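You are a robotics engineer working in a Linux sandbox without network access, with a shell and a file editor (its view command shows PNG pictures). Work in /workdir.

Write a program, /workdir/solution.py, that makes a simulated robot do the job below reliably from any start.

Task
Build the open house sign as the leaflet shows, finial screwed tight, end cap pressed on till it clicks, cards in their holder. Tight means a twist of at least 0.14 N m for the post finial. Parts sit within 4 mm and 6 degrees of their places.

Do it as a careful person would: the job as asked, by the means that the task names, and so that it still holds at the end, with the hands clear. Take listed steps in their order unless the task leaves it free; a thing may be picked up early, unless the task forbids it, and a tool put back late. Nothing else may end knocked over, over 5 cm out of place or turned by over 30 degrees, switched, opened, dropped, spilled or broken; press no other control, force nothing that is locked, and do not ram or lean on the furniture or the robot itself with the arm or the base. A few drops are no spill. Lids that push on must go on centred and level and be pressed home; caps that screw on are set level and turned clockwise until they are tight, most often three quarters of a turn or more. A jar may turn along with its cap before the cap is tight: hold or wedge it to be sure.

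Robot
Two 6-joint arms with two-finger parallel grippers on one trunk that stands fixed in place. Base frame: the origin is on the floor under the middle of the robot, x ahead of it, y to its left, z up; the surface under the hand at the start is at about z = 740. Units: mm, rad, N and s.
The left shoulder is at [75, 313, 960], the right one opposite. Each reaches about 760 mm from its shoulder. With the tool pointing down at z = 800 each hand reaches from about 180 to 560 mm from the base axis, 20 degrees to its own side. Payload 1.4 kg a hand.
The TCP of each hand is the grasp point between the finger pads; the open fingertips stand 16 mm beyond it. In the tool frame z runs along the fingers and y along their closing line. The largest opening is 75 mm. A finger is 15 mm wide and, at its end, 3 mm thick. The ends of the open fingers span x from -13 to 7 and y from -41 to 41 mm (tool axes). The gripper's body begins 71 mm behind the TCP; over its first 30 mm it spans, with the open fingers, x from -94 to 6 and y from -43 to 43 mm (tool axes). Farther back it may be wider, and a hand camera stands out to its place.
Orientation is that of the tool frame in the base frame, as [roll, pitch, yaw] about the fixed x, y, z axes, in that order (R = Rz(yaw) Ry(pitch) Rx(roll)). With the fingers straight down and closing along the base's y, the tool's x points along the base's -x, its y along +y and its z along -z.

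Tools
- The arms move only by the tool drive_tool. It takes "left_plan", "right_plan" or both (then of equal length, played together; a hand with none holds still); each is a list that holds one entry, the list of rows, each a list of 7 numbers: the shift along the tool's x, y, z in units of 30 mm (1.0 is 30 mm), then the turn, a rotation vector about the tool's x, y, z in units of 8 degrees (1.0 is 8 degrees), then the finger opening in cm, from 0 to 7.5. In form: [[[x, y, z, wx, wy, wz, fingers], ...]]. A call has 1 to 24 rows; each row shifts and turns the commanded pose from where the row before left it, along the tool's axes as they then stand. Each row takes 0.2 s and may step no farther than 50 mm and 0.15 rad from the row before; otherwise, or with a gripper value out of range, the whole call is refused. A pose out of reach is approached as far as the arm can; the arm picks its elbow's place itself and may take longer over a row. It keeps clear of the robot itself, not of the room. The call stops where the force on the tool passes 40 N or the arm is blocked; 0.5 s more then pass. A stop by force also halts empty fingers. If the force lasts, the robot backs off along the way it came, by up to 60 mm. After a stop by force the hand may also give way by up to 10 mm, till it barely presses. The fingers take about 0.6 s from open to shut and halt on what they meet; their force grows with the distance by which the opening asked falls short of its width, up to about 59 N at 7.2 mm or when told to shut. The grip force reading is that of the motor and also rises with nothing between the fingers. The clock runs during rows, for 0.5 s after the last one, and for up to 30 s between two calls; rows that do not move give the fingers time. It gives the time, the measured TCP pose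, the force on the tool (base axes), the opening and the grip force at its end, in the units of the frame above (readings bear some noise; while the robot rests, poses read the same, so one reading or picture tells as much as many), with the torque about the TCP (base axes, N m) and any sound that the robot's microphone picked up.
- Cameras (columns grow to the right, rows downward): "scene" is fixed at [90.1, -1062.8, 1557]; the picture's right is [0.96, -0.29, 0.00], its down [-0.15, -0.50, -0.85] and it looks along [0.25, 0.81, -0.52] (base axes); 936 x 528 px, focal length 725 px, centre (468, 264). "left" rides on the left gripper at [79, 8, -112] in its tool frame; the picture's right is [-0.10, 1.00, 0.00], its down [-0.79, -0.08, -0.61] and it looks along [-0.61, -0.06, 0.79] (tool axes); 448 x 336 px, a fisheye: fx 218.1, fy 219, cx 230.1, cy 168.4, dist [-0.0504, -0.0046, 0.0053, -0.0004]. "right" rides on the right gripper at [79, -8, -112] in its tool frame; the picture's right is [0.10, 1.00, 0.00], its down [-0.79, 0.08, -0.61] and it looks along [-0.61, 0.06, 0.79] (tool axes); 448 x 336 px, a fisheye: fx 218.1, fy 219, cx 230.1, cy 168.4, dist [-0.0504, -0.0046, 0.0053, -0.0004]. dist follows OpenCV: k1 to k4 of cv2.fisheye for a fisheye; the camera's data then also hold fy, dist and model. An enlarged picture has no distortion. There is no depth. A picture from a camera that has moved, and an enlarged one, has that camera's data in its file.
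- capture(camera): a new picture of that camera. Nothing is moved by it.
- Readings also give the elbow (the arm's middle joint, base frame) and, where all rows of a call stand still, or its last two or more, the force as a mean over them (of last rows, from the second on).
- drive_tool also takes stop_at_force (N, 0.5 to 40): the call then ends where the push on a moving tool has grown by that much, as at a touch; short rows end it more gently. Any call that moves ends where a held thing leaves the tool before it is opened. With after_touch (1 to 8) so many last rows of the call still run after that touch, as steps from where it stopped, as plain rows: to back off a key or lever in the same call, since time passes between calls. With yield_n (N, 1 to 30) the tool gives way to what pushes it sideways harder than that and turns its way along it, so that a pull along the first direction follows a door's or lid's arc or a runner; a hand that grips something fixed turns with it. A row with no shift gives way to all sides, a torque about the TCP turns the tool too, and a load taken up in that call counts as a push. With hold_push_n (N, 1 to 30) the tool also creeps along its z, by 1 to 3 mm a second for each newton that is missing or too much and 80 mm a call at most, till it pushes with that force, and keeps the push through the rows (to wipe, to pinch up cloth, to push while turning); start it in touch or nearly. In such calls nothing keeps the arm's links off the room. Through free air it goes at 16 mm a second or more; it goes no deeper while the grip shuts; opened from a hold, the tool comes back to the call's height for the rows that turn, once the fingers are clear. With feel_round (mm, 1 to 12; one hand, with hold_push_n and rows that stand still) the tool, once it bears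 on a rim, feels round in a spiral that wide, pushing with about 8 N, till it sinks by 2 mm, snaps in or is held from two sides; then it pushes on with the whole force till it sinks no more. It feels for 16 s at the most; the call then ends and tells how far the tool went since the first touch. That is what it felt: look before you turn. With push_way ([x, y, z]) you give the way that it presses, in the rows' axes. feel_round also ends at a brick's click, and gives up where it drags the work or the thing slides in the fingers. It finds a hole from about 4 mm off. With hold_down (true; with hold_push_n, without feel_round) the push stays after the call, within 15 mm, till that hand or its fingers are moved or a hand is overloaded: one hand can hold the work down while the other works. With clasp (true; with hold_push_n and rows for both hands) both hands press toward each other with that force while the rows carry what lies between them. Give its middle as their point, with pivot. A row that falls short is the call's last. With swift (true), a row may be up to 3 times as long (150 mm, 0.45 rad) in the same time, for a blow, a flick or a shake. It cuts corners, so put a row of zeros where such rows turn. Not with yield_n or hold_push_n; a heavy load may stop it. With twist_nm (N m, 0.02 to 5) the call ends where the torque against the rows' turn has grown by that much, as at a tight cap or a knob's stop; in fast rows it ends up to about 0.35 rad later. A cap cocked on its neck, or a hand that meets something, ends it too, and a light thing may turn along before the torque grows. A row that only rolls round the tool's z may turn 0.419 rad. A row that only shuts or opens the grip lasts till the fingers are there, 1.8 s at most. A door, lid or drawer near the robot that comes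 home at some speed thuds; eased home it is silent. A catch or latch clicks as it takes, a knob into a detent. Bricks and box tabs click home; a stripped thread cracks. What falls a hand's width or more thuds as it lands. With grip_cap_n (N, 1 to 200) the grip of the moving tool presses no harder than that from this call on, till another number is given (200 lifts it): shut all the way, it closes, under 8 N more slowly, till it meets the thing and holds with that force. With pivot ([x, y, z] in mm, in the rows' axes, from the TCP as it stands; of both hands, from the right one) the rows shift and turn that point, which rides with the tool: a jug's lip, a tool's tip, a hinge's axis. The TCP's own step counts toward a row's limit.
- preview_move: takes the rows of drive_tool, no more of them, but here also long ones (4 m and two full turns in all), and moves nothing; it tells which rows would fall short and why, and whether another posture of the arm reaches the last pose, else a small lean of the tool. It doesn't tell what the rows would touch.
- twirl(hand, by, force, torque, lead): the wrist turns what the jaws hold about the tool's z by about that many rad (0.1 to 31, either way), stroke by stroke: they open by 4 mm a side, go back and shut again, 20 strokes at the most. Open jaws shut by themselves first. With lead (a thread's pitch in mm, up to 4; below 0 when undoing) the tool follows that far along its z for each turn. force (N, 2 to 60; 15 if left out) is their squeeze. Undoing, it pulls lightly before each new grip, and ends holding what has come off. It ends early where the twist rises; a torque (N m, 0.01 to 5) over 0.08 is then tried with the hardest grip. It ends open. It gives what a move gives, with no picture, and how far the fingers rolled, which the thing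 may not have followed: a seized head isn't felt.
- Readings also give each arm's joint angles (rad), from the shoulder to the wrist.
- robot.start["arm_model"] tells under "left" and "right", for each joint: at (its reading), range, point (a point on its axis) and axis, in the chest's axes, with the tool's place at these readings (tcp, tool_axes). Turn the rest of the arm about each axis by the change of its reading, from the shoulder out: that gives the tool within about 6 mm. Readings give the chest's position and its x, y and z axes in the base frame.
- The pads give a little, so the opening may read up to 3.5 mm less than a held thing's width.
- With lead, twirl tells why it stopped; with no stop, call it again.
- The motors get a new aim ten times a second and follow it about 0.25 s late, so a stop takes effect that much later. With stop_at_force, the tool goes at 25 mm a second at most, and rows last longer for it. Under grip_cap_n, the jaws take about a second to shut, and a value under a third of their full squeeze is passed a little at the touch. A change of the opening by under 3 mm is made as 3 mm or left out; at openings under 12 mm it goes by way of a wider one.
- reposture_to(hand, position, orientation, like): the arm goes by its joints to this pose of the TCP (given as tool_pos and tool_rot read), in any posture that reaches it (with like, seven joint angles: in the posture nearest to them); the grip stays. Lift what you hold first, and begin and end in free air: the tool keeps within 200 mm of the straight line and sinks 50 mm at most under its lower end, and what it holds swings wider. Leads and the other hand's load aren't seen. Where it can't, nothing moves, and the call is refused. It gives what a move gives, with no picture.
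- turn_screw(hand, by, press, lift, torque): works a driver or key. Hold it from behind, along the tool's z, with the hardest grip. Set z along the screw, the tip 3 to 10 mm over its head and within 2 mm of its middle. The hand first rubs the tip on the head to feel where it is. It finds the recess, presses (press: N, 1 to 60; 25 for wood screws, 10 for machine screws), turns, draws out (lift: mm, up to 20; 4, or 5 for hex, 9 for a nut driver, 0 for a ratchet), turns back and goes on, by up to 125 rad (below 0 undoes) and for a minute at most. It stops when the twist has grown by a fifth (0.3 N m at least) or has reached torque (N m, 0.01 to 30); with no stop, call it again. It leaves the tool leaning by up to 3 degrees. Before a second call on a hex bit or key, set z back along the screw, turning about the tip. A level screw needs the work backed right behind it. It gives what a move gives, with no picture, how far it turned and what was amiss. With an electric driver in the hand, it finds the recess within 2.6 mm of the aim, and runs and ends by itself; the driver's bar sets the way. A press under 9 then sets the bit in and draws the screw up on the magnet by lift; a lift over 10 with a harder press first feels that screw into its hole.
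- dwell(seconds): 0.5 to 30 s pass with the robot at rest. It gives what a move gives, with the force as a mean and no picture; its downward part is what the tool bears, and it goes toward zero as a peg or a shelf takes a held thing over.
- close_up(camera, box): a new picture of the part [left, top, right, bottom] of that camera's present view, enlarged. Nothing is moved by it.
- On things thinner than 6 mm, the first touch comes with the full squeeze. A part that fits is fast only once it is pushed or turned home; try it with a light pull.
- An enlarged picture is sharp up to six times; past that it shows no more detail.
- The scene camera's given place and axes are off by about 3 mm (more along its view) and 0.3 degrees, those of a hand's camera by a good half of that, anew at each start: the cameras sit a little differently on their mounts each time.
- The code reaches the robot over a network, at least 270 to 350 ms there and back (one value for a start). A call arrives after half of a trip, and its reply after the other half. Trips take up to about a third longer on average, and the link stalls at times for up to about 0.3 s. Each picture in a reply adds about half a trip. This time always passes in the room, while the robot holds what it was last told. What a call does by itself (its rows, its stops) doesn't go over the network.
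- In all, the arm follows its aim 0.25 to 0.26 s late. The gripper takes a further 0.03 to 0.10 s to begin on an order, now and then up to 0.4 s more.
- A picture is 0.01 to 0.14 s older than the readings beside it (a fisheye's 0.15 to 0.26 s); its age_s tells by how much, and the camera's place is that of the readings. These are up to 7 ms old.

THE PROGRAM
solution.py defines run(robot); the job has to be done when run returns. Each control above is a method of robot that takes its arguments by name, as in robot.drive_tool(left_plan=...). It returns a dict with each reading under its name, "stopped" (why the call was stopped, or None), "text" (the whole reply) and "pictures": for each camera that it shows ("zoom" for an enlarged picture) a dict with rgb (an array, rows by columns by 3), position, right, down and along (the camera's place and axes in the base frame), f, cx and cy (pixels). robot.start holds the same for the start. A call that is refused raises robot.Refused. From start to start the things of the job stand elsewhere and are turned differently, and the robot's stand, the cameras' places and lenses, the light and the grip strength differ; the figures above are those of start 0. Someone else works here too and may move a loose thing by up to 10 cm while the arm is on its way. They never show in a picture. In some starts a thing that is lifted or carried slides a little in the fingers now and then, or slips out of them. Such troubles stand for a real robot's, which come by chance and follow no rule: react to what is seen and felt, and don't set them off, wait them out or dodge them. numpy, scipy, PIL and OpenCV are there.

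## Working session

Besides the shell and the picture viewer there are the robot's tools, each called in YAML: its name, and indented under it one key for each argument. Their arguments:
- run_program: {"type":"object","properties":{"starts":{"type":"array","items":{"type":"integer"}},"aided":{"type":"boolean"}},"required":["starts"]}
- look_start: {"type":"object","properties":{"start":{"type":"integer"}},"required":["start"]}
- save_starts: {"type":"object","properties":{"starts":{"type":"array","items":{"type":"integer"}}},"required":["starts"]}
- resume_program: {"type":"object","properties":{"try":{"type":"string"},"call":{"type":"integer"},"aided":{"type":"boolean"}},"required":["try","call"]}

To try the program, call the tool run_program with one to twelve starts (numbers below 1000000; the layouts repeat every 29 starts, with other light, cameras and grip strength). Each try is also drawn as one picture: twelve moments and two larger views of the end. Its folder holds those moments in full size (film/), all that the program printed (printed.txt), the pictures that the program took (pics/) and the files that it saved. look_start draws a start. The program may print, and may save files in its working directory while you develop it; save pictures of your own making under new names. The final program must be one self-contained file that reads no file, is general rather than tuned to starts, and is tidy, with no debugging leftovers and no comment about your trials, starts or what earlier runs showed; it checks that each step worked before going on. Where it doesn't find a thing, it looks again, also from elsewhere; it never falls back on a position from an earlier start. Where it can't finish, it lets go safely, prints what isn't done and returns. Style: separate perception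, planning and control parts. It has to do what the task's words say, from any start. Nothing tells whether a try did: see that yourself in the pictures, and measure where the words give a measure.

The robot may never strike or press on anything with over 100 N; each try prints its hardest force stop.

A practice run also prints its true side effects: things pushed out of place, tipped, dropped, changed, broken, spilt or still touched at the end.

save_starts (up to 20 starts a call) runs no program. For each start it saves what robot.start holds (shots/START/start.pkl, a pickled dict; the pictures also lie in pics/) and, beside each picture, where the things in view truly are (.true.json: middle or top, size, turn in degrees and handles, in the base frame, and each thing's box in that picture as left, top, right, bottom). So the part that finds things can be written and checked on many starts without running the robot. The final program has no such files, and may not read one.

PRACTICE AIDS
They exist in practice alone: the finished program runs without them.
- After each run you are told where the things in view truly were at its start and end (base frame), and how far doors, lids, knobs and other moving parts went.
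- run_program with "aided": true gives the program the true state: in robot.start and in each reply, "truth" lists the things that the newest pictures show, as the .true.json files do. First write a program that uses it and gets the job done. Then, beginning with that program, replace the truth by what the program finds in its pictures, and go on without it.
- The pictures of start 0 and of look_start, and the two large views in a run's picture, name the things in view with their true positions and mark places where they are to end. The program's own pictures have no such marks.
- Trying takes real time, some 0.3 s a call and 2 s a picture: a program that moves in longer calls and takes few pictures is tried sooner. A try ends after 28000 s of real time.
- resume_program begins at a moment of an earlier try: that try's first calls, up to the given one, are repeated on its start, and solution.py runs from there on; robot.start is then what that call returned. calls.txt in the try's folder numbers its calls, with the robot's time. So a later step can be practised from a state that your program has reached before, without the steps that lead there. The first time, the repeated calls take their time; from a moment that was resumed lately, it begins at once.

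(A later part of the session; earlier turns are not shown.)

```bash
cd /workdir && wc -l src/* && ls runs | tail -15 && df -h . | tail -1 && diff -rq src old/src_057 && echo same
```

```text
   133 src/00_head.py
   206 src/10_shape.py
   162 src/15_parts.py
   161 src/20_kin.py
   217 src/30_view.py
   246 src/35_belief.py
    80 src/37_find.py
   255 src/38_eyes.py
    78 src/50_space.py
   116 src/52_path.py
   563 src/55_grasp.py
   273 src/60_hands.py
   862 src/70_job.py
  3352 total
057_start231
057_start232
057_start233
057_start234
057_start235
mock10
mock13
mock14
mock16
mock17
mock21
mock22
mock28
mock6
mock9
/dev/vda        252G  6.1G   76G   8% /
same
```

```bash
cd /workdir && cat src/70_job.py
```

```text
# ======================================================================================
# The job
# ======================================================================================

SOUGHT = ("base", "rack", "leaflet", "panel", "rider", "holder", "arm", "post", "cards", "finial", "cap", "peg")
MISHAPS = (Trouble, ArithmeticError, LookupError, ValueError)  # what a step may raise when things aren't as believed
ATTEMPTS, MOVES = 7, 8  # for one step, and for one attempt
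SHIFTING = ("arm", "panel", "rider")  # the parts that a shake of the sign may move in their seats
NEIGHBOURS = (("post", "peg", "finial"), ("holder", "cards"), ("arm", "panel", "cap", "rider"))  # those seen at one look
THREAD, PITCH, MOST_TURNS = 6.0, 1.0, 16  # the finial's thread: its length, its pitch, and the turns allowed for it
MOST_BEND = 0.37  # rad: a joint that trails its aim by much more counts as blocked
DRAG = 5.0  # N: somewhat less than it takes to slide the base
STROKE_PACE = 0.5  # in a faster swing the wrist trails so far that the open fingers jog the post
LEAN = 2.2  # N: well under what tips the sign when it acts on the finial
TWIST = 0.2  # N m: well over the 0.14 asked for, and well under what turns the base


class Worker:
    """Fetches parts and brings them to their seats."""

    def __init__(self, robot):
        self.belief = RobotBelief(robot.start)
        self.eyes, self.hands = Eyes(robot, self.belief), Hands(robot, self.belief)
        self.reseats, self.tight, self.upset, self.last_goal = dict.fromkeys(STEPS, 0), False, False, None
        self.base_home = None  # where the base belongs, while it is slid aside
        self.trail = {side: [] for side in SIDES}  # joint angles by which a hand gets back into free air

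    # ---- how far the sign has got

    @property
    def built(self):
        return [name for name in ("base", *STEPS) if self.belief.hangs_on(name, "base")]

    def off_seat(self, name):
        """How far a part is short of its seat, how far beside its way in, and how far turned."""
        part = PARTS[name]
        at = inv(self.belief[part.host]) @ self.belief[name]
        shift = apply(at, part.shape.middle) - apply(part.seat, part.shape.middle)
        turn = swing(at[:3, 2], part.seat[:3, 2]) if part.round else rotvec((inv(part.seat) @ at @ part.turns)[:, :3, :3])
        return -shift @ part.way, norm(np.cross(shift, part.way)), np.min(norm(turn))

    def is_engaged(self, name):
        """Whether a part stands free and well on its way in."""
        if not {name, PARTS[name].host} <= {*self.belief.local} or self.belief.parent[name] in SIDES:
            return False
        short, aside, turn = self.off_seat(name)
        return abs(short) < min(0.7 * PARTS[name].travel, 45) and aside < 8 and turn < 12 * DEG

    def sits(self, name):
        """Whether a part is in its seat; at first it has to be well within the 4 mm allowed."""
        if not self.is_engaged(name):
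            return False
        if name in ("cap", "finial"):
            return name == "finial" or self.hands.clicked
        if name == "arm" and self.sits("peg"):  # which locks it
            return True
        short, aside, _ = self.off_seat(name)
        if name != "panel":  # all others have a stop
            short = max(short, 0)
        if name in ("arm", "peg"):  # their holes leave no room beside the way
            aside = 0
        return np.hypot(short, 0.7 * aside) < min(2.5 + 0.3 * self.reseats[name], 3.4)

    def is_done(self, name):
        return name in self.built and self.sits(name) and (name != "finial" or self.tight)

    # ---- getting about

    def obstacles(self, side):
        load = self.belief.load(side)
        return surroundings(self.belief.poses(), load and load[0]) + self.belief.bodies(OTHER[side])

    def go_if_free(self, side, goal):
        """Takes an arm to a posture, slowly where the way is narrow. False, with nothing moved, if no free way is found."""
        belief, space = self.belief, Space(self.obstacles(side))
        arm, gap, load = belief.arms[side], max(belief.gap[side], self.hands.opening[side]), belief.load(side)
        if Space(belief.bodies(OTHER[side])).of_arm(arm, goal[None], gap, load)[0] < 0:
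            return False
        if path := find_path(arm, space, gap, load, belief.q[side], goal):
            legs = zip([belief.q[side], *path], path)
            trail = self.trail[side] = np.vstack([belief.q[side], *(joint_line(*leg, 40)[1:] for leg in legs)])
            room = ndimage.minimum_filter1d(space.of_arm(arm, trail, gap, load), 2, origin=-1)
            self.hands.go(side, trail[1:], np.clip(room / AMPLE, 0.3, 0.8 if load else 1.0))
            self.trail[side] = path[-1:]
        return bool(path)

    def park(self, side):
        return np.abs(self.belief.q[side] - PARKED[side]).max() < 0.1 or self.go_if_free(side, PARKED[side])

    def retreat(self, side):
        trail, self.trail[side] = self.trail[side], []
        if len(trail):
            for q in trail[norm(trail - self.belief.q[side]).argmin()::-1][:3]:
                self.hands.reach(side, self.belief.arms[side].tool(q), step=6)

    def travel(self, side, goal):
        """Takes an arm to a posture; empty hands that bar the way are parked first."""
        self.last_goal = side, goal
        for idle in ((), (OTHER[side],), (side, OTHER[side])):
            for each in idle:
                if not self.belief.load(each):
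                    self.park(each)
            if self.go_if_free(side, goal):
                return
        raise Trouble(f"the {side} arm finds no free way")

    def make_room(self, side, tools):
        """Parks the other arm if it is near poses that this hand is to take."""
        q = self.belief.arms[side].solve(np.array(tools))[0]
        if Space(self.belief.bodies(OTHER[side])).of_arm(self.belief.arms[side], q, WIDEST).min() < AMPLE:
            self.travel(OTHER[side], PARKED[OTHER[side]])

    # ---- looking

    def allow_play(self, kept=0.6):
        for name in self.built[1:]:
            self.belief.fade(name, kept, PLAY[name])
        if "post" in self.built:  # it can only rock in its socket, and is home by the time that it carries the arm
            seat, rock = PARTS["post"].seat, np.array([1, 1, 1.5 if "arm" in self.built else 44, 2 * DEG, 2 * DEG, 2 * DEG])
            self.belief.local["post"] = seat @ screw(np.clip(unscrew(inv(seat) @ self.belief.local["post"]), -rock, rock))

    def check_sign(self, views, strict=True):
        """Corrects the belief by what views show of the sign. True if they show it."""
        self.allow_play(0.95)
        base = self.belief["base"]
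        sighting = self.eyes.best_fit(views, self.built, [on_table(base, mm, mm / 3) for mm in (0.2, 5, 15)])
        sighting = self.eyes.recalibrated(sighting, views, self.built)
        if sighting.merit > Eyes.SEEN:
            self.belief.adopt(sighting.belief)
        elif strict and sighting.expected > 120 and sighting.found < 0.25:
            raise Trouble("the sign isn't where it was")
        return sighting.merit > Eyes.SEEN

    def survey(self, wanted, rounds=1):
        """Looks the table over from one pair of lookouts after another, till the wanted parts are found."""
        unsure, missed = [name for name in SOUGHT if self.belief.parent.get(name) is None], {*wanted} & {*self.belief.slots}
        for k in range(6):
            waiting = [(side, LOOKOUTS[side][order[k % 3]]) for side, order in zip(SIDES, ((0, 1, 2), (1, 0, 2)))
                       if not self.belief.load(side)]
            for side, lookout in waiting * 2:
                self.hands.opening[side] = WIDEST
                if np.abs(self.belief.q[side] - lookout).max() > 0.1 and not self.go_if_free(side, lookout):
                    self.park(side)
            views = [self.eyes.overview(camera) for camera in ("scene", *SIDES)]
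            known = "base" in self.belief.local
            if "base" in unsure and (known and self.check_sign(views, strict=False)
                                     or self.eyes.find("base", views if known or k > 1 else views[:1], surely=k < 3)):
                unsure.remove("base")
            if "base" not in unsure:
                for view in views[1:]:
                    self.check_sign([view], strict=False)
                if "bench" not in self.belief.local:
                    self.belief.put("bench", self.belief["base"], spread(0, 0))
                for name in set(self.belief.poses()) - {*unsure, *self.built, "bench", "leaflet"}:
                    self.eyes.follow(views, [name], [spread(0, 0)])
                unsure = [name for name in unsure if not self.eyes.find(name, views, name in wanted, surely=name in missed and k < 2)]
            trace("UNSURE", k, unsure)
            if k >= rounds - 1 and not {"base", *wanted} & {*unsure}:
                break
        return unsure

    def check_lying(self, name, camera):
        """Corrects the pose of a loose part; if it is hidden from all cameras, it is taken to have stayed."""
        shape, at = PARTS[name].shape, self.belief[name]
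        views = [self.eyes.whole(camera)] + self.eyes.close(camera, apply(at, shape.middle), min(shape.radius, 60) + 15)
        self.check_sign(views)
        doubts = [on_table(at, mm, degrees, tilt, shape.middle) for mm, degrees, tilt in ((0.5, 0.5, 0), (6, 8, 1), (13, 15, 1))]
        if (seen := self.eyes.follow(views, [name], doubts)) is None:
            seen = self.eyes.follow(self.eyes.close_ups(name, at), [name], doubts)
        if seen is False and not self.eyes.shows_faintly(views, name, doubts[0]):
            raise Trouble(f"the {name} isn't where it should lie")
        self.check_marks(name, views)

    def check_marks(self, name, views):
        if self.eyes.is_misread(name, views):
            raise Trouble(f"the {name} is another way round than it seemed")

    def has_lost(self, name, side):
        return self.belief.gap[side] < min(width for _, _, width, _ in PARTS[name].pinches) - 3.6

    def check_held(self, name, side, views, may_slide=False):
        """Corrects the pose of a part in a hand, and makes sure that it is still about as it was taken."""
        if self.has_lost(name, side):
            raise Trouble(f"the {name} has slipped out of the hand")
        held, names = self.belief.local[name], [name, *self.built]
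        sighting = self.eyes.near_pinch(name, held, views, [(0.5, 1), (3, 5), (8, 15)])
        if sighting.merit < Eyes.SEEN and sighting.found < Eyes.RECOGNISED and sighting.expected > 40:
            slid = self.eyes.search_hand(name, views)
            trace("SEARCHED", name, sighting.merit, slid.merit, unscrew(slid.belief.local[name] @ inv(held)) / (1, 1, 1, DEG, DEG, DEG))
            if slid.merit > max(sighting.merit + 0.1, Eyes.SEEN) and slid.found * slid.expected > sighting.found * sighting.expected:
                sighting = slid
        if seen := sighting.merit > (0.25 if is_same_place(name, sighting.belief.local[name], held, 6, 10) else 0.3):
            self.belief.adopt(sighting.belief)
        if 0 < sighting.merit < Eyes.RECOGNISED:
            together = fit(self.belief, views, names)
            if (better := self.eyes.recalibrated(together, views, names)) is not together:
                self.belief.adopt(better.belief)
            elif not seen and sighting.expected > 80:
                raise Trouble(f"the {name} isn't seen in the hand as it was taken")
        if not may_slide and not is_same_place(name, self.belief.local[name], held, 15, 20):
            raise Trouble(f"the {name} has slid in the hand")
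        self.check_marks(name, views)

    def look_at_held(self, name, side, may_slide=True):
        shape = PARTS[name].shape
        middle = apply(self.belief[name], shape.middle)
        views = [self.eyes.whole(side), *self.eyes.close(side, self.belief[side][:3, 3], shape.radius + 20)]
        for camera in ("scene", OTHER[side]):
            if self.eyes.in_sight(camera, apply(self.belief[name], part_skin(name)), name) > 0.3:
                views += self.eyes.close(camera, middle, shape.radius + 20)
        self.check_sign(views)
        self.check_held(name, side, views, may_slide)

    # ---- taking

    def close_on(self, name, side, grasp):
        width = grasp.widths[0]
        gap = self.hands.grip(side, 0, 200 if name != "cards" else 25 if width < 20 else 10)
        trace("gap", gap, width)
        if not width - 4 < gap < width + 2.5:
            raise Trouble(f"the fingers shut to {gap:.0f} mm on the {name}")
        held = self.belief.relative(name, side)[0]
        pinch = apply(held, grasp.tools[0][:3, 3])
        held = shifted(turned(held, swing(held[:3, :3] @ grasp.tools[0][:3, 1], Y), pinch), -pinch[1] * Y)
        back = adjoint(inv(held))
        self.belief.put(name, held, back @ spread(1.5, (1.5, 2, 1.5)) @ back.T, side)

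    def come_up(self, name, move, look):
        """Brings the open fingers round a part; look checks where the part is."""
        side = move.side
        self.belief.reframe(name, move.part)
        on_part = inv(self.belief[name]) @ move.part @ move.grasp.tools[0]

        def tool_at(depth):
            return self.belief[name] @ on_part @ pose(depth * Z)

        roomy = Space(self.obstacles(side)).of_hand(tool_at(-APPROACH)[None], 50)[0] > 8
        self.hands.opening[side] = max(move.gap, 50 * roomy)
        self.travel(side, self.hands.joints_for(side, tool_at(-APPROACH)))
        look()
        self.hands.opening[side] = move.gap
        if Space(surroundings(self.belief.poses(), name)).of_hand(tool_at(0)[None], move.gap)[0] < -4:
            raise Trouble(f"the {name} has moved to where the hand has no room")
        glide = Glide(self.hands, side, side, tool_at)
        glide.home_in(10 - APPROACH, 2.5, tries=2)
        glide.steer_to(-16)
        glide.steer_to(-6)
        look()
        glide.home_in(0, 1.0, tries=3)

    def take(self, name, move):
        side, tool = move.side, move.part @ move.grasp.tools[0]
        self.make_room(side, [tool, tool @ pose(-APPROACH * Z)])
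        self.come_up(name, move, functools.partial(self.check_lying, name, side))
        self.close_on(name, side, move.grasp)
        lifts = LIFT * np.outer((1, 2, 3), Z)
        free = Space(self.obstacles(side)).clearance(shifted(self.belief[name], lifts), part_skin(name)) > 0
        self.hands.reach(side, shifted(self.belief[side], lifts[free.argmax()]), step=6)
        self.trail[side] = []
        self.look_at_held(name, side)
        trace("held", unscrew(self.belief.local[name] @ move.grasp.tools[0]) / (1, 1, 1, DEG, DEG, DEG))

    def come_up_to_sign(self, move):
        def look():
            self.check_sign([self.eyes.whole(move.side), *self.eyes.close(move.side, self.belief[move.side][:3, 3], 80)])

        if not np.isfinite(move.cost):
            raise Trouble(f"the {move.held} can't be held")
        self.come_up(move.held, move, look)

    def hold_sign(self, move):
< truncated lines 272-570 >
...) if not belief.load(side)}, belief.poses())
        trace("MOVE", name, "reseat", move.side, move.cost, *np.divide(self.off_seat(name), (1, 1, DEG)))
        if np.isfinite(move.cost):
            tools = move.part @ move.grasp.tools @ pose(np.outer((0, -APPROACH), Z))
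            self.make_room(move.side, tools)
            self.watch(move.side, tools[0, :3, 3] + 30 * circle(5), tools, Z)
        self.come_up_to_sign(move)
        self.close_on(name, move.side, move.grasp)
        belief.reframe(name, belief[PARTS[name].host] @ PARTS[name].seat)
        glide = Glide(self.hands, move.side, name, functools.partial(self.on_way_in, name), PARTS[name].noses[-1])
        self.seat(name, glide, glide.hold)

    def press_on(self, name, glide, goal):
        """Presses a part on till it clicks, while the other hand holds the post and pushes back."""
        belief, hands, side, other = self.belief, self.hands, glide.side, OTHER[glide.side]
        glide.relax()
        self.hold_sign(plan_brace({other: belief.arms[other]}, belief.poses(), glide.point, glide.way))
        hands.grip(side, 0)
        at_ease = dict(hands.aim)
        bends = {side: glide.push(1), other: -hands.bends(other, belief[other][:3, 3]) @ glide.way}
        for force in (8, 16, *range(22, 70, 5)):
            forces = {hand: np.minimum(np.linspace(force - 4, force, 4), MOST_BEND / np.abs(bends[hand]).max()) for hand in SIDES}
            hands.drive({hand: at_ease[hand] + np.outer(forces[hand], bends[hand]) for hand in SIDES})
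            trace("cap", force, glide.depth, glide.miss(glide.depth), [hands.reply[f"{hand}_contact_force"] for hand in SIDES])
            if hands.clicked or max(norm(hands.reply[f"{hand}_contact_force"]) for hand in SIDES) > 34:
                break
        hands.relax(*SIDES)
        self.allow_play()
        self.look_at_joint(name, glide, pressing=True)
        self.let_go(other)
        if not hands.clicked:
            raise Trouble(f"the {name} doesn't click")

    def set_on(self, name, glide, goal):
        """Sets a part down on the start of its thread."""
        self.push_home(name, glide, goal - THREAD)

    def tighten(self, name):
        """Turns a part clockwise, stroke by stroke, till it is down on its host and withstands the twist.

        It breaks off if something falls, or if the strokes shake the panel out of its place.
        """
        belief, hands, part = self.belief, self.hands, PARTS[name]
        move, stroke = plan_stroke(name, belief.arms, belief.poses())
        if not stroke:
            raise Trouble(f"no hand can turn the {name}")
        side, angles = move.side, np.linspace(0, stroke, int(stroke / (7 * DEG)) + 2)
        trace("stroke", side, move.cost, stroke / DEG, move.grasp.tools[0][2])
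        turns = (inv(belief[part.host] @ part.seat) @ move.part)[:3, :3] @ axis_turns(2, -angles)

        def height():
            return (belief.local[name] - part.seat)[2, 3]

        def tools():
            return belief[part.host] @ part.seat @ pose(height() * Z, turns) @ move.grasp.tools[0]

        def track():
            """The joints for a stroke that keeps the post leaning as it does, so that it won't fall back when let go."""
            give = belief.arms[side].compliance(hands.joints_for(side, tools()), belief[name][:3, 3]) @ belief["base"][:3, 0]
            return hands.joints_for(side, shifted(tools(), np.geomspace(0.35, LEAN, len(angles))[:, None] * give))

        def look():
            self.allow_play()
            belief.loosen(name, spread((0, 0, 0.5), 0))
            self.check_sign(self.views_of(belief[name][:3, 3], side) + self.eyes.close_ups("panel", belief["panel"], 1))
            trace("height", height(), [f"{self.off_seat(each)[0]:.1f}" for each in SHIFTING if each in self.built], sign_truth(), lean_truth(self, None, 0))

        self.park(OTHER[side])
        self.watch(side, belief[name][:3, 3] + 25 * circle(5), [*tools()[::4], *tools()[::4] @ pose(-APPROACH * Z)], Z)
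        self.come_up(name, move, look)
        for order in (1, -1):  # an idle stroke shows how the arm errs along it
            hands.go(side, track()[::order], STROKE_PACE)
            look()
        withstood, panel_sat, hands.thudded = 0, self.sits("panel"), False
        for count in range(1, int(MOST_TURNS * 2 * np.pi / stroke)):
            nearly_down = height() < 1.3 * PITCH
            squeeze, pace, twist = (19, 0.3, TWIST) if nearly_down else (14, STROKE_PACE, 3 * TWIST)
            hands.grip(side, 0, squeeze)
            q = track()
            stop = hands.drive({side: q[1:] + hands.lead(side, np.diff(q, axis=0))}, pace, twist_nm=twist)
            reached = norm(q - belief.q[side]).argmin()
            withstood = withstood + 1 if nearly_down and "torque" in stop and angles[reached] < 35 * DEG else 0
            trace("turn", count, angles[reached] / DEG, withstood, stop[25:60], lean_truth(self, side, count))
            self.tight = withstood == 3
            if self.tight:
                return self.let_go(side)
            hands.grip(side, move.gap)
            hands.go(side, q[reached::-1], STROKE_PACE)
            belief.local[name] = shifted(belief.local[name], -PITCH * angles[reached] / (2 * np.pi) * Z * (not nearly_down))
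            if count % 3 == 0:
                look()
                if hands.thudded or panel_sat and not withstood and abs(self.off_seat("panel")[0]) > 3:
                    return self.let_go(side)
        raise Trouble(f"the {name} doesn't get tight")

    # ---- the course of the job

    def routes(self, name, slack=0.0):
        return Routes(name, self.belief.arms, self.belief.poses(), slack=slack)

    def grasp_in(self, side):
        return Grasps(inv(self.belief.load(side)[1])[None], np.array([self.belief.gap[side] + 1]), np.zeros(1))

    def plan_move(self, name, routes_with, may_sidestep=True):
        """The next move along routes, if need be with narrower margins, or one that makes a rash take surer."""
        side = self.belief.parent[name]
        for slack in (0.0, 2.0):
            routes = routes_with(slack)
            move = routes.next_move(side, self.grasp_in(side)) if side else routes.first_move()
            if np.isfinite(move.cost):
                break
        if side and np.isinf(move.cost):
            move = routes.any_set_down(side, self.grasp_in(side))
        elif not side and move.risk > RASH:
            move = routes.eased(move, self.built if may_sidestep else ())
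        trace("MOVE", name, move.kind, side or move.side, move.cost, move.risk, slack or "", "staging" * isinstance(routes, Staging))
        return move

    def make_move(self, name, move):
        if not np.isfinite(move.cost):
            raise Trouble(f"no way is found to bring the {name} to its place")
        if side := self.belief.parent[name]:
            {"place": self.place, "hand over": self.hand_over, "set down": self.set_down}[move.kind](name, side, move)
        else:
            {"take": self.take, "shove": self.shove, "sidestep": self.sidestep}[move.kind](name, move)
        checkpoint(self, name + " " + move.kind)

    def free_hands_for(self, name):
        for side in SIDES:
            if self.belief.load(side) and self.belief.parent[name] != side:
                self.lay_down(side)

    def install(self, name):
        """Does one step of the leaflet."""
        for _ in range(MOVES):
            if not self.is_engaged(name) and name in self.belief.parent.values():
                raise Trouble(f"the {name} is out of its seat, with other parts on it")
            if self.belief.parent[name] not in SIDES:
                self.belief.hang(name, PARTS[name].host if self.is_engaged(name) else None)
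            if self.is_engaged(name) and name not in self.belief.parent.values():
                self.belief.reframe(name, self.belief[PARTS[name].host] @ PARTS[name].seat)
            if self.sits(name):
                break
            if self.is_engaged(name):
                self.reseat(name)
            else:
                self.free_hands_for(name)
                self.make_move(name, self.plan_move(name, functools.partial(self.routes, name)))
        else:
            raise Trouble(f"the {name} doesn't get to its place")
        trace("PLACED", name, *np.divide(self.off_seat(name), (1, 1, DEG)))
        if name == "finial":
            self.tighten(name)
        if name not in ("arm", "panel", "holder"):
            self.review(*{"finial": ("peg", "finial"), "cards": STEPS}.get(name, ()))
        checkpoint(self, name + " installed")

    def stage(self, name, base, may_sidestep=True):
        """Moves a part to a better spot if the sign would shut it in, or the base run into it on its way to a pose."""
        def later(slack):
            poses = self.belief.poses()
            return Routes(name, self.belief.arms, foreseen(poses, base, name), surroundings(poses, name), slack)

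        def staging(slack):
            return Staging(later(slack), self.belief.poses())

        for _ in range(MOVES):
            may_stay = not self.belief.parent[name] and name not in in_way_of_base(self.belief.poses(), base, self.built)
            wait = later(0).first_move() if may_stay else Move("take", np.inf)
            if wait.cost < 18 or wait.risk < RASH and wait.cost < staging(0).first_move().cost + 4:
                return
            self.free_hands_for(name)
            move = self.plan_move(name, staging, may_sidestep)
            if np.isinf(move.cost) or move.kind == "take" and move.cost + 4 > wait.cost and self.base_home is None:
                return
            self.make_move(name, move)
            if move.kind == "set down":
                return

    def come_clear(self):
        """Gets both hands into free air, the empty one first."""
        for side in sorted(SIDES, key=lambda each: bool(self.belief.load(each))):
            load = self.belief.load(side)
            if load and self.has_lost(load[0], side):
                self.belief.forget(load[0])
            elif not load and self.belief.gap[side] > self.hands.opening[side] + 3:
                self.let_go(side)
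            self.retreat(side)

    def attempt(self, action, name, *arguments):
        """Does something with a part, after a mishap first looking round. True if nothing has gone wrong."""
        try:
            if self.upset or not {"base", name} <= {*self.belief.local}:
                self.come_clear()
                if missing := {"base", name} & {*self.survey([name])}:
                    raise Trouble(f"the {missing.pop()} isn't found")
                if (side := self.belief.parent[name]) in SIDES:
                    with contextlib.suppress(*MISHAPS):
                        self.look_at_held(name, side)
            self.upset = False
            action(name, *arguments)
        except MISHAPS as trouble:
            trace("TROUBLE", "CRASH " * (type(trouble) is not Trouble) + str(trouble))
            trace("WHERE", *[f.name for f in traceback.extract_tb(trouble.__traceback__)][1:])
            checkpoint(self, "trouble")
            print(f"At the {name}: {trouble}.")
            self.upset = True
            if self.last_goal:
                self.belief.arms[self.last_goal[0]].shunned.append(self.last_goal[1])
        else:
            for arm in self.belief.arms.values():
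                arm.shunned.clear()
        self.last_goal = None
        return not self.upset

    def complete(self, name):
        """Does a step, and puts right what comes undone of the earlier ones meanwhile. True if the step is done."""
        attempts = {**dict.fromkeys(STEPS[:STEPS.index(name)], 3), name: ATTEMPTS}
        while undone := [each for each, left in attempts.items() if left and not self.is_done(each)]:
            attempts[undone[0]] -= 1
            if not self.attempt(self.install, undone[0]):
                with contextlib.suppress(*MISHAPS):
                    self.come_clear()
                    self.review(undone[0], PARTS[undone[0]].host)
                    holding = self.belief.parent.get(undone[0])
                    if holding in SIDES and PARTS[undone[0]].steady and attempts[undone[0]] % 2:
                        self.lay_down(holding)
        return self.is_done(name)

    def bring_near(self, name, goal):
        for _ in range(2):
            if not alike(goal, self.belief[name], 6, 1.8) and not is_handy(self.belief.arms, self.belief.poses()):
                self.slide_base(goal)

    def restore_base(self):
        for _ in range(3):
            if self.base_home is not None:
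                self.attempt(self.slide_back, "base")

    def clear_the_way(self, base):
        for name in STEPS[2:]:
            if PARTS[name].steady and name in self.belief.local:
                any(self.attempt(self.stage, name, base) for _ in range(3))
        self.restore_base()

    def begin(self):
        """Takes the hands out of the way and finds the parts."""
        with contextlib.suppress(*MISHAPS):
            for side in SIDES:
                self.hands.renew_aim(side)
            for side in SIDES:
                self.park(side)
            self.survey(SOUGHT, 3)
        trace("SURVEYED", [n + off_truth(n, T)[3:] for n, T in self.belief.poses().items()])
        checkpoint(self, "surveyed")

    def build(self):
        """Goes through the leaflet's steps in their order, till one can't be done."""
        if not any(self.attempt(lambda name: None, "base") for _ in range(3)):
            return
        base = plan_base(self.belief.arms, self.belief.poses())
        stays = alike(base, self.belief["base"], 0.1, 0.1)
        trace("BASE", difference(base, self.belief["base"])[[0, 1, 5]] / (1, 1, DEG))
        for name in STEPS:
            if name not in DEV.get("todo", STEPS) or self.is_done(name): continue
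            if name in ("post", "arm", "peg"):
                self.clear_the_way(self.belief["base"] if stays else base)
            if name == "peg":
                any(self.attempt(self.bring_near, "base", base) for _ in range(2))
            done = self.complete(name)
            self.restore_base()
            if not (done and self.complete(name)):
                return

    def stand_down(self):
        """Lays down whatever is still held, and takes the hands away."""
        with contextlib.suppress(*MISHAPS):
            self.come_clear()
        for side in sorted(SIDES, key=lambda each: bool(self.belief.load(each))):
            with contextlib.suppress(*MISHAPS):
                if self.belief.load(side):
                    self.lay_down(side)
            with contextlib.suppress(*MISHAPS):
                self.travel(side, PARKED[side])


def run(robot):
    worker = Worker(robot)
    worker.begin()
    worker.build()
    worker.stand_down()
    undone = [name for name in STEPS if not worker.is_done(name)]
    print(f"Not done: {', '.join(undone)}." if undone else "The sign is built.")
```

```bash
cd /workdir && sed -n 270,572p src/70_job.py
```

```text
    def hold_sign(self, move):
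        self.come_up_to_sign(move)
        self.hands.grip(move.side, 0)

    def let_go(self, side, back=APPROACH):
        self.hands.grip(side, max(self.belief.gap[side] + OPEN_TO_LEAVE + 2, 16))
        self.hands.reach(side, self.belief[side] @ pose(-back * Z), step=8)
        self.trail[side] = []

    def hand_over(self, name, side, move):
        def look():
            middle, radius = apply(self.belief[name], PARTS[name].shape.middle), PARTS[name].shape.radius + 10
            self.check_held(name, side, [view for camera in SIDES for view in self.eyes.close(camera, middle, radius)]
                            + [self.eyes.whole(move.side)])

        tool = move.part @ inv(self.belief.local[name])
        self.make_room(side, [tool])
        self.travel(side, self.hands.joints_for(side, tool))
        self.come_up(name, replace(move, part=self.belief[name]), look)
        self.close_on(name, move.side, move.grasp)
        self.let_go(side)
        self.look_at_held(name, move.side)

    def set_down(self, name, side, move):
        def tool_at(depth):
            return shifted(move.part, -depth * Z) @ inv(self.belief.local[name])

        self.make_room(side, [tool_at(-LIFT), tool_at(0)])
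        self.travel(side, self.hands.joints_for(side, tool_at(-LIFT)))
        self.look_at_held(name, side, may_slide=False)
        glide = Glide(self.hands, side, side, tool_at)
        for depth in (-16, -9, -4):
            glide.steer_to(depth)
        glide.press_to(1, 1.5)
        glide.relax()
        lying = shifted(move.part, (self.belief[name] - move.part)[:3, 3] * (1, 1, 0))
        self.belief.put(name, lying, on_table(lying, 2, 3, 0.5))
        self.let_go(side)
        self.check_lying(name, side)

    def lay_down(self, side):
        name = self.belief.load(side)[0]
        move = self.routes(name).any_set_down(side, self.grasp_in(side))
        if not np.isfinite(move.cost):
            raise Trouble(f"the {name} can't be laid down")
        self.set_down(name, side, move)

    def shove(self, name, move):
        side, way = move.side, unit(move.step)
        start = shifted(move.tool, -RUN_UP * way)
        self.make_room(side, [start])
        self.travel(side, self.hands.joints_for(side, shifted(start, APPROACH * Z)))
        on_part = inv(self.belief[name]) @ start
        self.check_lying(name, side)
        self.hands.grip(side, 0)
        Glide(self.hands, side, side, lambda depth: shifted(self.belief[name] @ on_part, -depth * Z)).home_in(0, 2, tries=2)
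        self.hands.reach(side, shifted(self.belief[name] @ on_part, RUN_UP * way + move.step), step=4)
        self.hands.reach(side, shifted(self.belief[side], APPROACH * Z - RUN_UP * way))
        self.belief.put(name, move.part, on_table(move.part, 6, 12, 0.5))
        self.survey([name])

    def slide_base(self, goal):
        """Slides the base to a goal; each pull adds what is seen to be left undone by the arm's bending."""
        belief, hands = self.belief, self.hands
        move = plan_slide(belief.arms, belief.poses(), goal, self.built)
        if not np.isfinite(move.cost) or in_way_of_base(belief.poses(), goal, self.built):
            raise Trouble("the base can't be slid")
        side = move.side
        self.park(OTHER[side])
        self.hold_sign(move)
        asked, hold = belief["base"], belief.relative(side, "base")[0]
        step = difference(goal @ hold, asked @ hold)[:3]
        for count in range(-int(norm(step) / 40), 10):
            rest, before, hand = difference(goal, belief["base"]), asked, belief[side]
            asked = nudged(asked, 0.8 * rest / max(norm(rest[:3]) / 40, 1))
            track = np.array([between(before, asked, k / 8) for k in range(1, 9)])
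            lead = hands.droop[side] + hands.bends(side, hand[:3, 3]) @ unit(step) * DRAG
            hands.drive({side: hands.joints_for(side, track @ hold) + lead}, pace=0.12)
            belief.local["base"] = nudged(belief["base"], difference(belief[side] @ inv(hold), hand @ inv(hold)) * (1, 1, 0, 0, 0, 0.7))
            belief.loosen("base", on_table(belief["base"], 4, 3))
            self.allow_play()
            self.check_sign(self.eyes.close("scene", belief["base"][:3, 3], 150))
            trace("slide", difference(goal, belief["base"])[[0, 1, 5]] / (1, 1, DEG), difference(goal, belief[side] @ inv(hold)) / (1, 1, 1, DEG, DEG, DEG), hands.reply[f"{side}_contact_force"], hands.reply[f"{side}_torque"], belief.gap[side], off_truth("base", belief["base"]))
            if alike(goal, belief["base"], 4 + count / 2, 1 + count / 4):
                break
        hands.relax(side)
        crept = (inv(hold) @ belief.relative(side, "base")[0])[2, 3]
        self.let_go(side, APPROACH + np.clip(crept + 5, 0, 30))
        belief.loosen("base", on_table(belief["base"], 2, 1))
        self.survey([])
        if not alike(goal, belief["base"], 15, 6):
            raise Trouble("the base hasn't gone where it should")

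    def sidestep(self, name, move):
        for each in sorted(in_way_of_base(self.belief.poses(), move.part, self.built)):
            self.stage(each, move.part, may_sidestep=False)
        if self.base_home is None:
            self.base_home = self.belief["base"]
        self.slide_base(move.part)

    def slide_back(self, name):
        self.slide_base(self.base_home)
        self.base_home = None
        self.review()

    # ---- placing

    def watch(self, side, spots, tools, way):
        """Brings the other hand's camera to see spots from across this hand's line of sight."""
        belief, other, arm = self.belief, OTHER[side], self.belief.arms[side]
        if belief.load(other):
            return
        sweep = [body for q in arm.solve(np.array(tools))[0] for body in arm.bodies(q, belief.gap[side] + OPEN_TO_LEAVE)]
        own = unit(belief[f"{side} camera"][:3, 3] - spots.mean(0))
        blind = unit(own - way * (own @ way))
        options = viewpoints(belief, other, spots, self.obstacles(other), self.obstacles(other) + sweep,
                             lambda ways: -1.5 * (ways @ blind) ** 2 - (ways @ own) ** 2 + 2 * np.minimum(ways[:, 2], 0.55))
        self.hands.opening[other] = WIDEST
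        any(self.go_if_free(other, q) for q in options[:4])

    def views_of(self, spot, side, radius=60):
        views = [view for camera in (side, OTHER[side]) for view in (self.eyes.whole(camera), *self.eyes.close(camera, spot, radius))]
        if self.eyes.in_sight("scene", spot + 25 * circle(8)) > 0.4:
            views += self.eyes.close("scene", spot, radius + 20)
        return views

    def look_at_joint(self, name, glide, pressing=False):
        self.belief.loosen(glide.side, pressing * spread(1.5, 0.6))
        views = self.views_of(glide.point, glide.side)
        self.check_sign(views)
        self.check_held(name, glide.side, views)
        trace("seen", glide.depth, glide.miss(glide.depth), difference(self.belief[name], glide.pose_at(0) @ glide.askew)[3:] / DEG)

    def look_under_load(self, name, glide):
        """How deep a part is seen to be, and how far beside its way, while the arm bends under a push."""
        unbent = self.belief.local[glide.side]
        self.allow_play()
        self.look_at_joint(name, glide, pressing=True)
        self.allow_play()
        seen = glide.depth, glide.aside
        self.belief.local[glide.side] = unbent
        self.belief.loosen(glide.side, spread(0.5, 0.15))
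        return seen

    def free_corners(self, name, glide):
        """The corners of a part's nose with which there is room to lead."""
        if PARTS[name].corner is None:
            return []
        belief, side, options = self.belief, glide.side, glide.corners()
        tools = np.array([glide.leaning(corner) for corner in options]) @ inv(belief.local[name])
        costs = sweep_costs(belief.arms[side], Space(self.obstacles(side)), belief.gap[side],
                            [(glide.pose_at(depth) @ tools, 0) for depth in (-STANDOFF, 3)], slack=2.0)
        return list(itertools.compress(options, np.isfinite(costs)))

    def enter(self, name, glide, mouth):
        """Gets a part's nose into the mouth that lies at the given depth, and gives the hold that it had just before."""
        part, leads = PARTS[name], [] if mouth else self.free_corners(name, glide)
        enough, leads = mouth + part.bite, [*leads[:2], None, *leads[2:]]
        for attempt, corner in zip(range(8), itertools.cycle(leads)):
            if not mouth:
                glide.line_up(-STANDOFF, pose() if corner is None else glide.leaning(corner))
            glide.steer_to(mouth - 11)
            glide.steer_to(mouth - 8)
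            self.look_at_joint(name, glide)
            hold = glide.hold
            glide.steer_to(mouth - 5)
            glide.home_in(mouth - 2.5, 0.6 if corner is None else 1.2)
            if corner is None:
                glide.press_to(mouth + 3, 1)
            else:
                glide.edge_in(corner, min(10, part.travel + 2))
            if glide.depth < enough + 3:
                glide.asked = glide.depth - 2
                glide.press_to(min(glide.depth + 3, part.travel + 1), 2.5 + attempt / 5, 1 + attempt / 8)
            depth, aside = self.look_under_load(name, glide)
            centred = name == "holder" and aside < 1  # in its shallow seat, this tells more than its depth
            wary = name == "cap" and attempt < 2  # it goes only a little way on before it has to be pressed
            if depth > enough - 1.3 * centred + 1.5 * wary and aside < 4.5:
                trace("ENTERED", name, attempt)
                return hold
            glide.back_to(mouth - STANDOFF)
            if part.host == "holder":  # which is easily pushed from its seat
                self.inspect([part.host], (None, glide.side))
        raise Trouble(f"the {name} doesn't go in")

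    def push_home(self, name, glide, goal):
        """Pushes a part as deep as the goal; harder, and with a wiggle, only where it sticks.

        An aim far ahead of a stuck part cocks it, so each new push starts from a little behind it. One
        that stays stuck well down in an upright way is left to its weight.
        """
        efforts, level, reached = [(2.5, 0), (3.5, 1), (4.5, 1.5), (5, 2), (6, 1.5), (6, 2.5), (7.5, 2)], 0, glide.depth
        while level < len(efforts):
            before, reached = reached, glide.press_to(min(reached + 12, goal + 1), *efforts[level])
            if not glide.asked - 2 < reached < goal - 1:
                reached = self.look_under_load(name, glide)[0]
                stuck = reached < before + 3
                if reached > goal - 1.2 - level / 6 or stuck and level and glide.way[2] < -0.9 and reached > 16:
                    return glide.relax()
                glide.asked, level = reached - 5, level + int(stuck)
        raise Trouble(f"the {name} doesn't go home")

    def slide_home(self, name, glide, goal):
        """Slides a part that has no stop to the goal, from either side."""
        if glide.depth < goal - 14:
            self.push_home(name, glide, goal - 9)
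        for count in range(7):
            miss = goal - self.look_under_load(name, glide)[0]
            if abs(miss) < 0.7 + 0.1 * count:
                break
            glide.press_to(glide.asked + 0.8 * miss, 0, count // 4)
        glide.relax()

    def on_way_in(self, name, depth):
        part = PARTS[name]
        return self.belief[part.host] @ shifted(part.seat, (depth - part.travel) * part.way + part.lift * Z)

    def place(self, name, side, move):
        part, belief = PARTS[name], self.belief
        belief.reframe(name, belief[name] @ inv(move.part) @ belief[part.host] @ part.seat)
        way, goal = belief[part.host][:3, :3] @ part.way, part.travel - part.spare
        tools = [self.on_way_in(name, depth) @ inv(belief.local[name]) for depth in (-STANDOFF, goal / 2, goal)]
        tools.append(tools[-1] @ pose(-APPROACH * Z))
        self.make_room(side, tools)
        self.travel(side, self.hands.joints_for(side, tools[0]))
        mouth = apply(belief[part.host] @ part.seat, part.noses[0]) - way * (part.travel + 4)
        self.watch(side, mouth + 12 * circle(5) @ rot(swing(Z, way)).T, tools, way)
        checkpoint(self, name + " lined up")
        glide = Glide(self.hands, side, name, functools.partial(self.on_way_in, name), part.noses[0])
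        self.look_at_joint(name, glide)
        if not np.isfinite(self.routes(name).places(side, self.grasp_in(side), slack=3.5)[0].cost):
            raise Trouble(f"the {name} has turned too far in the hand")
        for glide.nose in np.array(part.noses, float):
            mouth = norm(glide.nose - part.noses[0])
            for station in (mouth / 2.5, mouth - STANDOFF) if mouth else ():
                self.push_home(name, glide, station)
            hold = self.enter(name, glide, mouth)
        self.seat(name, glide, hold, 0.73 * goal)

    def seat(self, name, glide, hold, safe_depth=-np.inf):
        """Brings a part that has entered home in a given hold, lets go of it and looks whether it stays.

        If it sticks, it is kept in the hand unless it is past the safe depth or has clicked on.
        """
        def leave():
            trace("released at", *np.divide(self.off_seat(name), (1, 1, DEG)))
            snapped = name == "cap" and self.hands.clicked
            short = 0 if part.spare or snapped else part.travel - glide.depth
            self.belief.put(name, shifted(part.seat, -short * part.way), PLAY[name] if snapped else spread(2, 1), part.host)

        part, bring = PARTS[name], {"panel": self.slide_home, "cap": self.press_on, "finial": self.set_on}
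        glide.entry = hold
        try:
            bring.get(name, self.push_home)(name, glide, part.travel - part.spare)
        except Trouble:
            if self.hands.clicked if name == "cap" else glide.depth > safe_depth:
                leave()
            raise
        leave()
        self.let_go(glide.side)
        self.check_marks(name, self.inspect([name], (None, glide.side, OTHER[glide.side])))

    def inspect(self, names, resting_hands=(*SIDES, "left")):
        """Looks for parts on the sign, from one viewpoint after another, and gives the last views.

        What isn't seen there has to be sought, unless it carries other parts.
        """
        self.allow_play()
        for side in resting_hands:
            middles = np.array([apply(self.belief[name], PARTS[name].shape.middle) for name in names])
            if side:
                self.watch(side, (middles[:, None] + 20 * (circle(5) + Z)).reshape(-1, 3), [self.belief[side]], Z)
            views = self.views_of(middles.mean(0), "left", np.clip(max(PARTS[name].shape.radius for name in names), 60, 110))
            self.check_sign(views)
            for name in names:
                if name != "finial" and self.off_seat(name)[0] > 5:
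                    self.eyes.consider(views, name, PARTS[name].seat)
            slides = {name: np.abs(PARTS[name].way @ PARTS[name].seat[:3, :3]) * PARTS[name].travel / 12 for name in names}
            names = [name for name in names if not self.eyes.follow(views, [name], [PLAY[name], spread(4 + slides[name], 3)])]
            trace("SIGN", {name: f"{self.off_seat(name)[0]:.1f}/{self.off_seat(name)[1]:.1f}" for name in slides}, sign_truth())
            if not names:
                break
        for name in names[::-1]:
            if name not in self.belief.parent.values():
                self.belief.hang(name, None)
                raise Trouble(f"the {name} isn't seen on the sign")
        return views

    def review(self, *more):
        """Looks at the parts that may have shifted, and at more; at all of them if something was heard to fall."""
        wanted, self.hands.thudded = STEPS if self.hands.thudded else SHIFTING + more, False
        for group in NEIGHBOURS:
            if names := [name for name in group if name in self.built and name in wanted]:
                self.inspect(names)

    def reseat(self, name):
        """Takes hold again of a part that is off its seat."""
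        belief = self.belief
        self.reseats[name] += 1
        move = plan_regrasp(name, {side: arm for side, arm in belief.arms.items() if not belief.load(side)}, belief.poses())
        trace("MOVE", name, "reseat", move.side, move.cost, *np.divide(self.off_seat(name), (1, 1, DEG)))
        if np.isfinite(move.cost):
```

```bash
cd /workdir && cat exp/lean.py && grep -n "def lean_truth" -A28 dev.py && python3 exp/lean.py 057 | cut -c1-220 | head -60
```

```text
import re,glob,sys
for d in sorted(glob.glob('runs/%s*'%sys.argv[1])):
    out=[]
    for l in open(d+'/trace.txt'):
        if ' stroke ' in l: out.append('|'+' '.join(l.split()[5:9]))
        m=re.search(r' (turn|height) .*LEAN \[ *(\S+) +(\S+)',l)
        if m:
            x,y=round(float(m[2])),round(float(m[3])); out.append((f'({x},{y})' if m[1]=='height' else f'{x},{y}')+'*'*('z93' in l))
    print(d[-3:],' '.join(out)[:230])
58:def lean_truth(w, side, count):
59-    t = DEV['truth']
60-    if 'finial' not in t or count > 12: return ''
61-    if side: w.hands.robot.capture(camera=side)
62-    R = rot(Z * t['base']['yaw'] * DEG)
63-    return 'LEAN %s %s' % (np.round(np.subtract(t['finial']['centre'], t['base']['centre']) @ R - (-85, 25, 200), 1), t['post']['centre'][2]) + (sign_truth()[4:] if side else '')
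64-class Spy:
65-    def __init__(s, robot): s.r = robot; s.start = DEV['start'] = robot.start; s.Refused = robot.Refused; s.note(robot.start)
66-    def note(s, r):
67-        for t in r.get('truth', []):
68-            if t['name'] in NAMES: DEV['truth'][NAMES[t['name']]] = t
69-    def __getattr__(s, name):
70-        def f(**k):
71-            if time.time() - DEV['t0'] > LIMIT: raise SystemExit('time limit')
72-            try: r = getattr(s.r, name)(**k)
73-            except s.Refused as e: trace('REFUSED', name, e); raise
74-            DEV['calls'] += 1; s.note(r)
75-            if 'chest axes' in r['text']:
76-                extra = r['text'].split('chest axes')[-1].split('\n')[1:]
77-                if extra: trace('TEXT', name, ' | '.join(extra)[:330])
78-            return r
79-        return f
224 |100.0 [-0.98 -0. -0.17 (2,1) (2,1) (2,1) (2,1) 2,-1 2,-1 2,-1 (2,-1) 2,-1 2,1 2,-1 (2,-1) 2,-1 2,-1 2,-1 (2,-1) 2,-1 2,-1 2,-1 (2,-1) (2,-1) (2,-2) (2,-1) (2,1)
225 |100.0 [-0.98 -0. -0.17 (3,2) (3,2) (3,2) (3,2) 2,1 2,2 2,2 (2,1) 3,2 2,2 2,2 (3,0) 2,1 3,2 2,1 (2,-1) 2,2 2,2 2,1 (2,-2) (2,-2) (2,-2) (2,-2) (2,-2)
226 |100.0 [-0.94 -0. -0.34 (2,-2) (2,-2) (2,-2) (2,-2) 2,-3 3,0 3,-1 (2,-1) 3,0 3,1 3,1 (2,-1) 3,0 3,0 3,0 (2,-1) 3,0 3,0 3,0 (2,-1) (2,-1) (2,-1) (2,-2) (2,-1) (2,-1)
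227 |110.0 [-0.87 -0. -0.5 (2,1) (2,1) (2,1) (2,0) 2,0 2,0 0,0* (2,0) 2,0 2,0 0,0* (2,0) 2,-1 1,0* 2,0 (2,0) 1,0* 0,0* 2,-1 (2,-1) (2,0) (2,0)
228 |100.0 [-1. 0. 0. (2,3) (2,3) (2,3) (2,3) 0,2* 2,2* 0,2* (2,1) 0,0* 2,1 2,2 (2,1) 2,2 2,3 2,3 (2,3) 2,3 2,3 2,3 (2,2) (2,3) (2,3) (2,2) (2,-1)
229 |100.0 [-0.94 -0. -0.34 (2,1) (2,1) (2,1) (2,1) 2,1 1,1* 1,1* (2,0) 2,0 1,0* 2,0 (2,0) 2,0 1,0 1,0* (2,0) 2,0 2,1 2,0 (2,0) (2,0) (2,0) (2,0) (2,0)
230 |110.0 [-1. -0. -0. (2,0) (2,0) (2,0) (2,0) 0,-2* 2,0 2,1 (1,-1) 2,0 2,0 2,0 (1,-1) 1,-1 2,0 1,-1 (2,-2) 1,-1 2,-1 1,-1 (2,-2) (1,-1) (2,-2) (2,-2)
231 |100.0 [-0.94 -0. -0.34 (2,0)* (2,0)* (2,0)* (2,0)* 2,0* 2,0* 2,0* (2,0)* 2,0* 2,0* 2,1* (2,0)* 2,0* 2,1* 2,0* (2,0)* 2,1* 2,0* 2,1* (2,0)* (2,0)* (2,0)* (2,0)* (2,-1)* (2,0) |100.0 [-0.98 -0. -0.17 (2,1) (2,1) (2,1)
232 |110.0 [-0.87 -0. -0.5 (3,2) (3,2) (3,3) (3,3) 2,2* 1,2* 0,2* (3,0) |110.0 [-0.87 -0. -0.5 (3,1) (3,1) (3,2) (3,2) 2,0 1,1* 2,1 (3,0) 2,0 2,1 3,1 (3,1) 3,0 2,0 2,0 (3,0) 3,-1 2,-1 3,-1 (3,-1) (3,-1) (3,-1)
233 |110.0 [-1. -0. -0. (2,1) (2,1) (2,1) (2,1) 1,1* 2,2 2,2 (2,2) 2,2 3,3 3,3 (2,2) 2,2 2,3 3,3 (2,3) 2,3 3,3 3,3 (2,3) (2,1) (2,2) (2,1)
234 |100.0 [-1. -0. -0. (2,-1) (2,-1) (2,-1) (2,-1) 2,0 2,0 2,0 (2,0) 2,2 1,1 2,0 (2,-1) 2,-1 2,0 2,0 (2,-1) 2,0 2,-1 2,-2 (2,-2) (2,-1) (1,-3) (1,-3) (2,-1)
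235 |110.0 [-0.87 -0. -0.5 (2,2) (2,2) (2,1) (2,1) 2,1 2,0 1,1* (2,0) 2,0 2,-1 2,0 (2,0) 2,0 2,-1 2,-1 (2,-1) 2,-1* 2,-1 2,-1 (2,-1) (2,-1) (2,-1) (2,-1)
```

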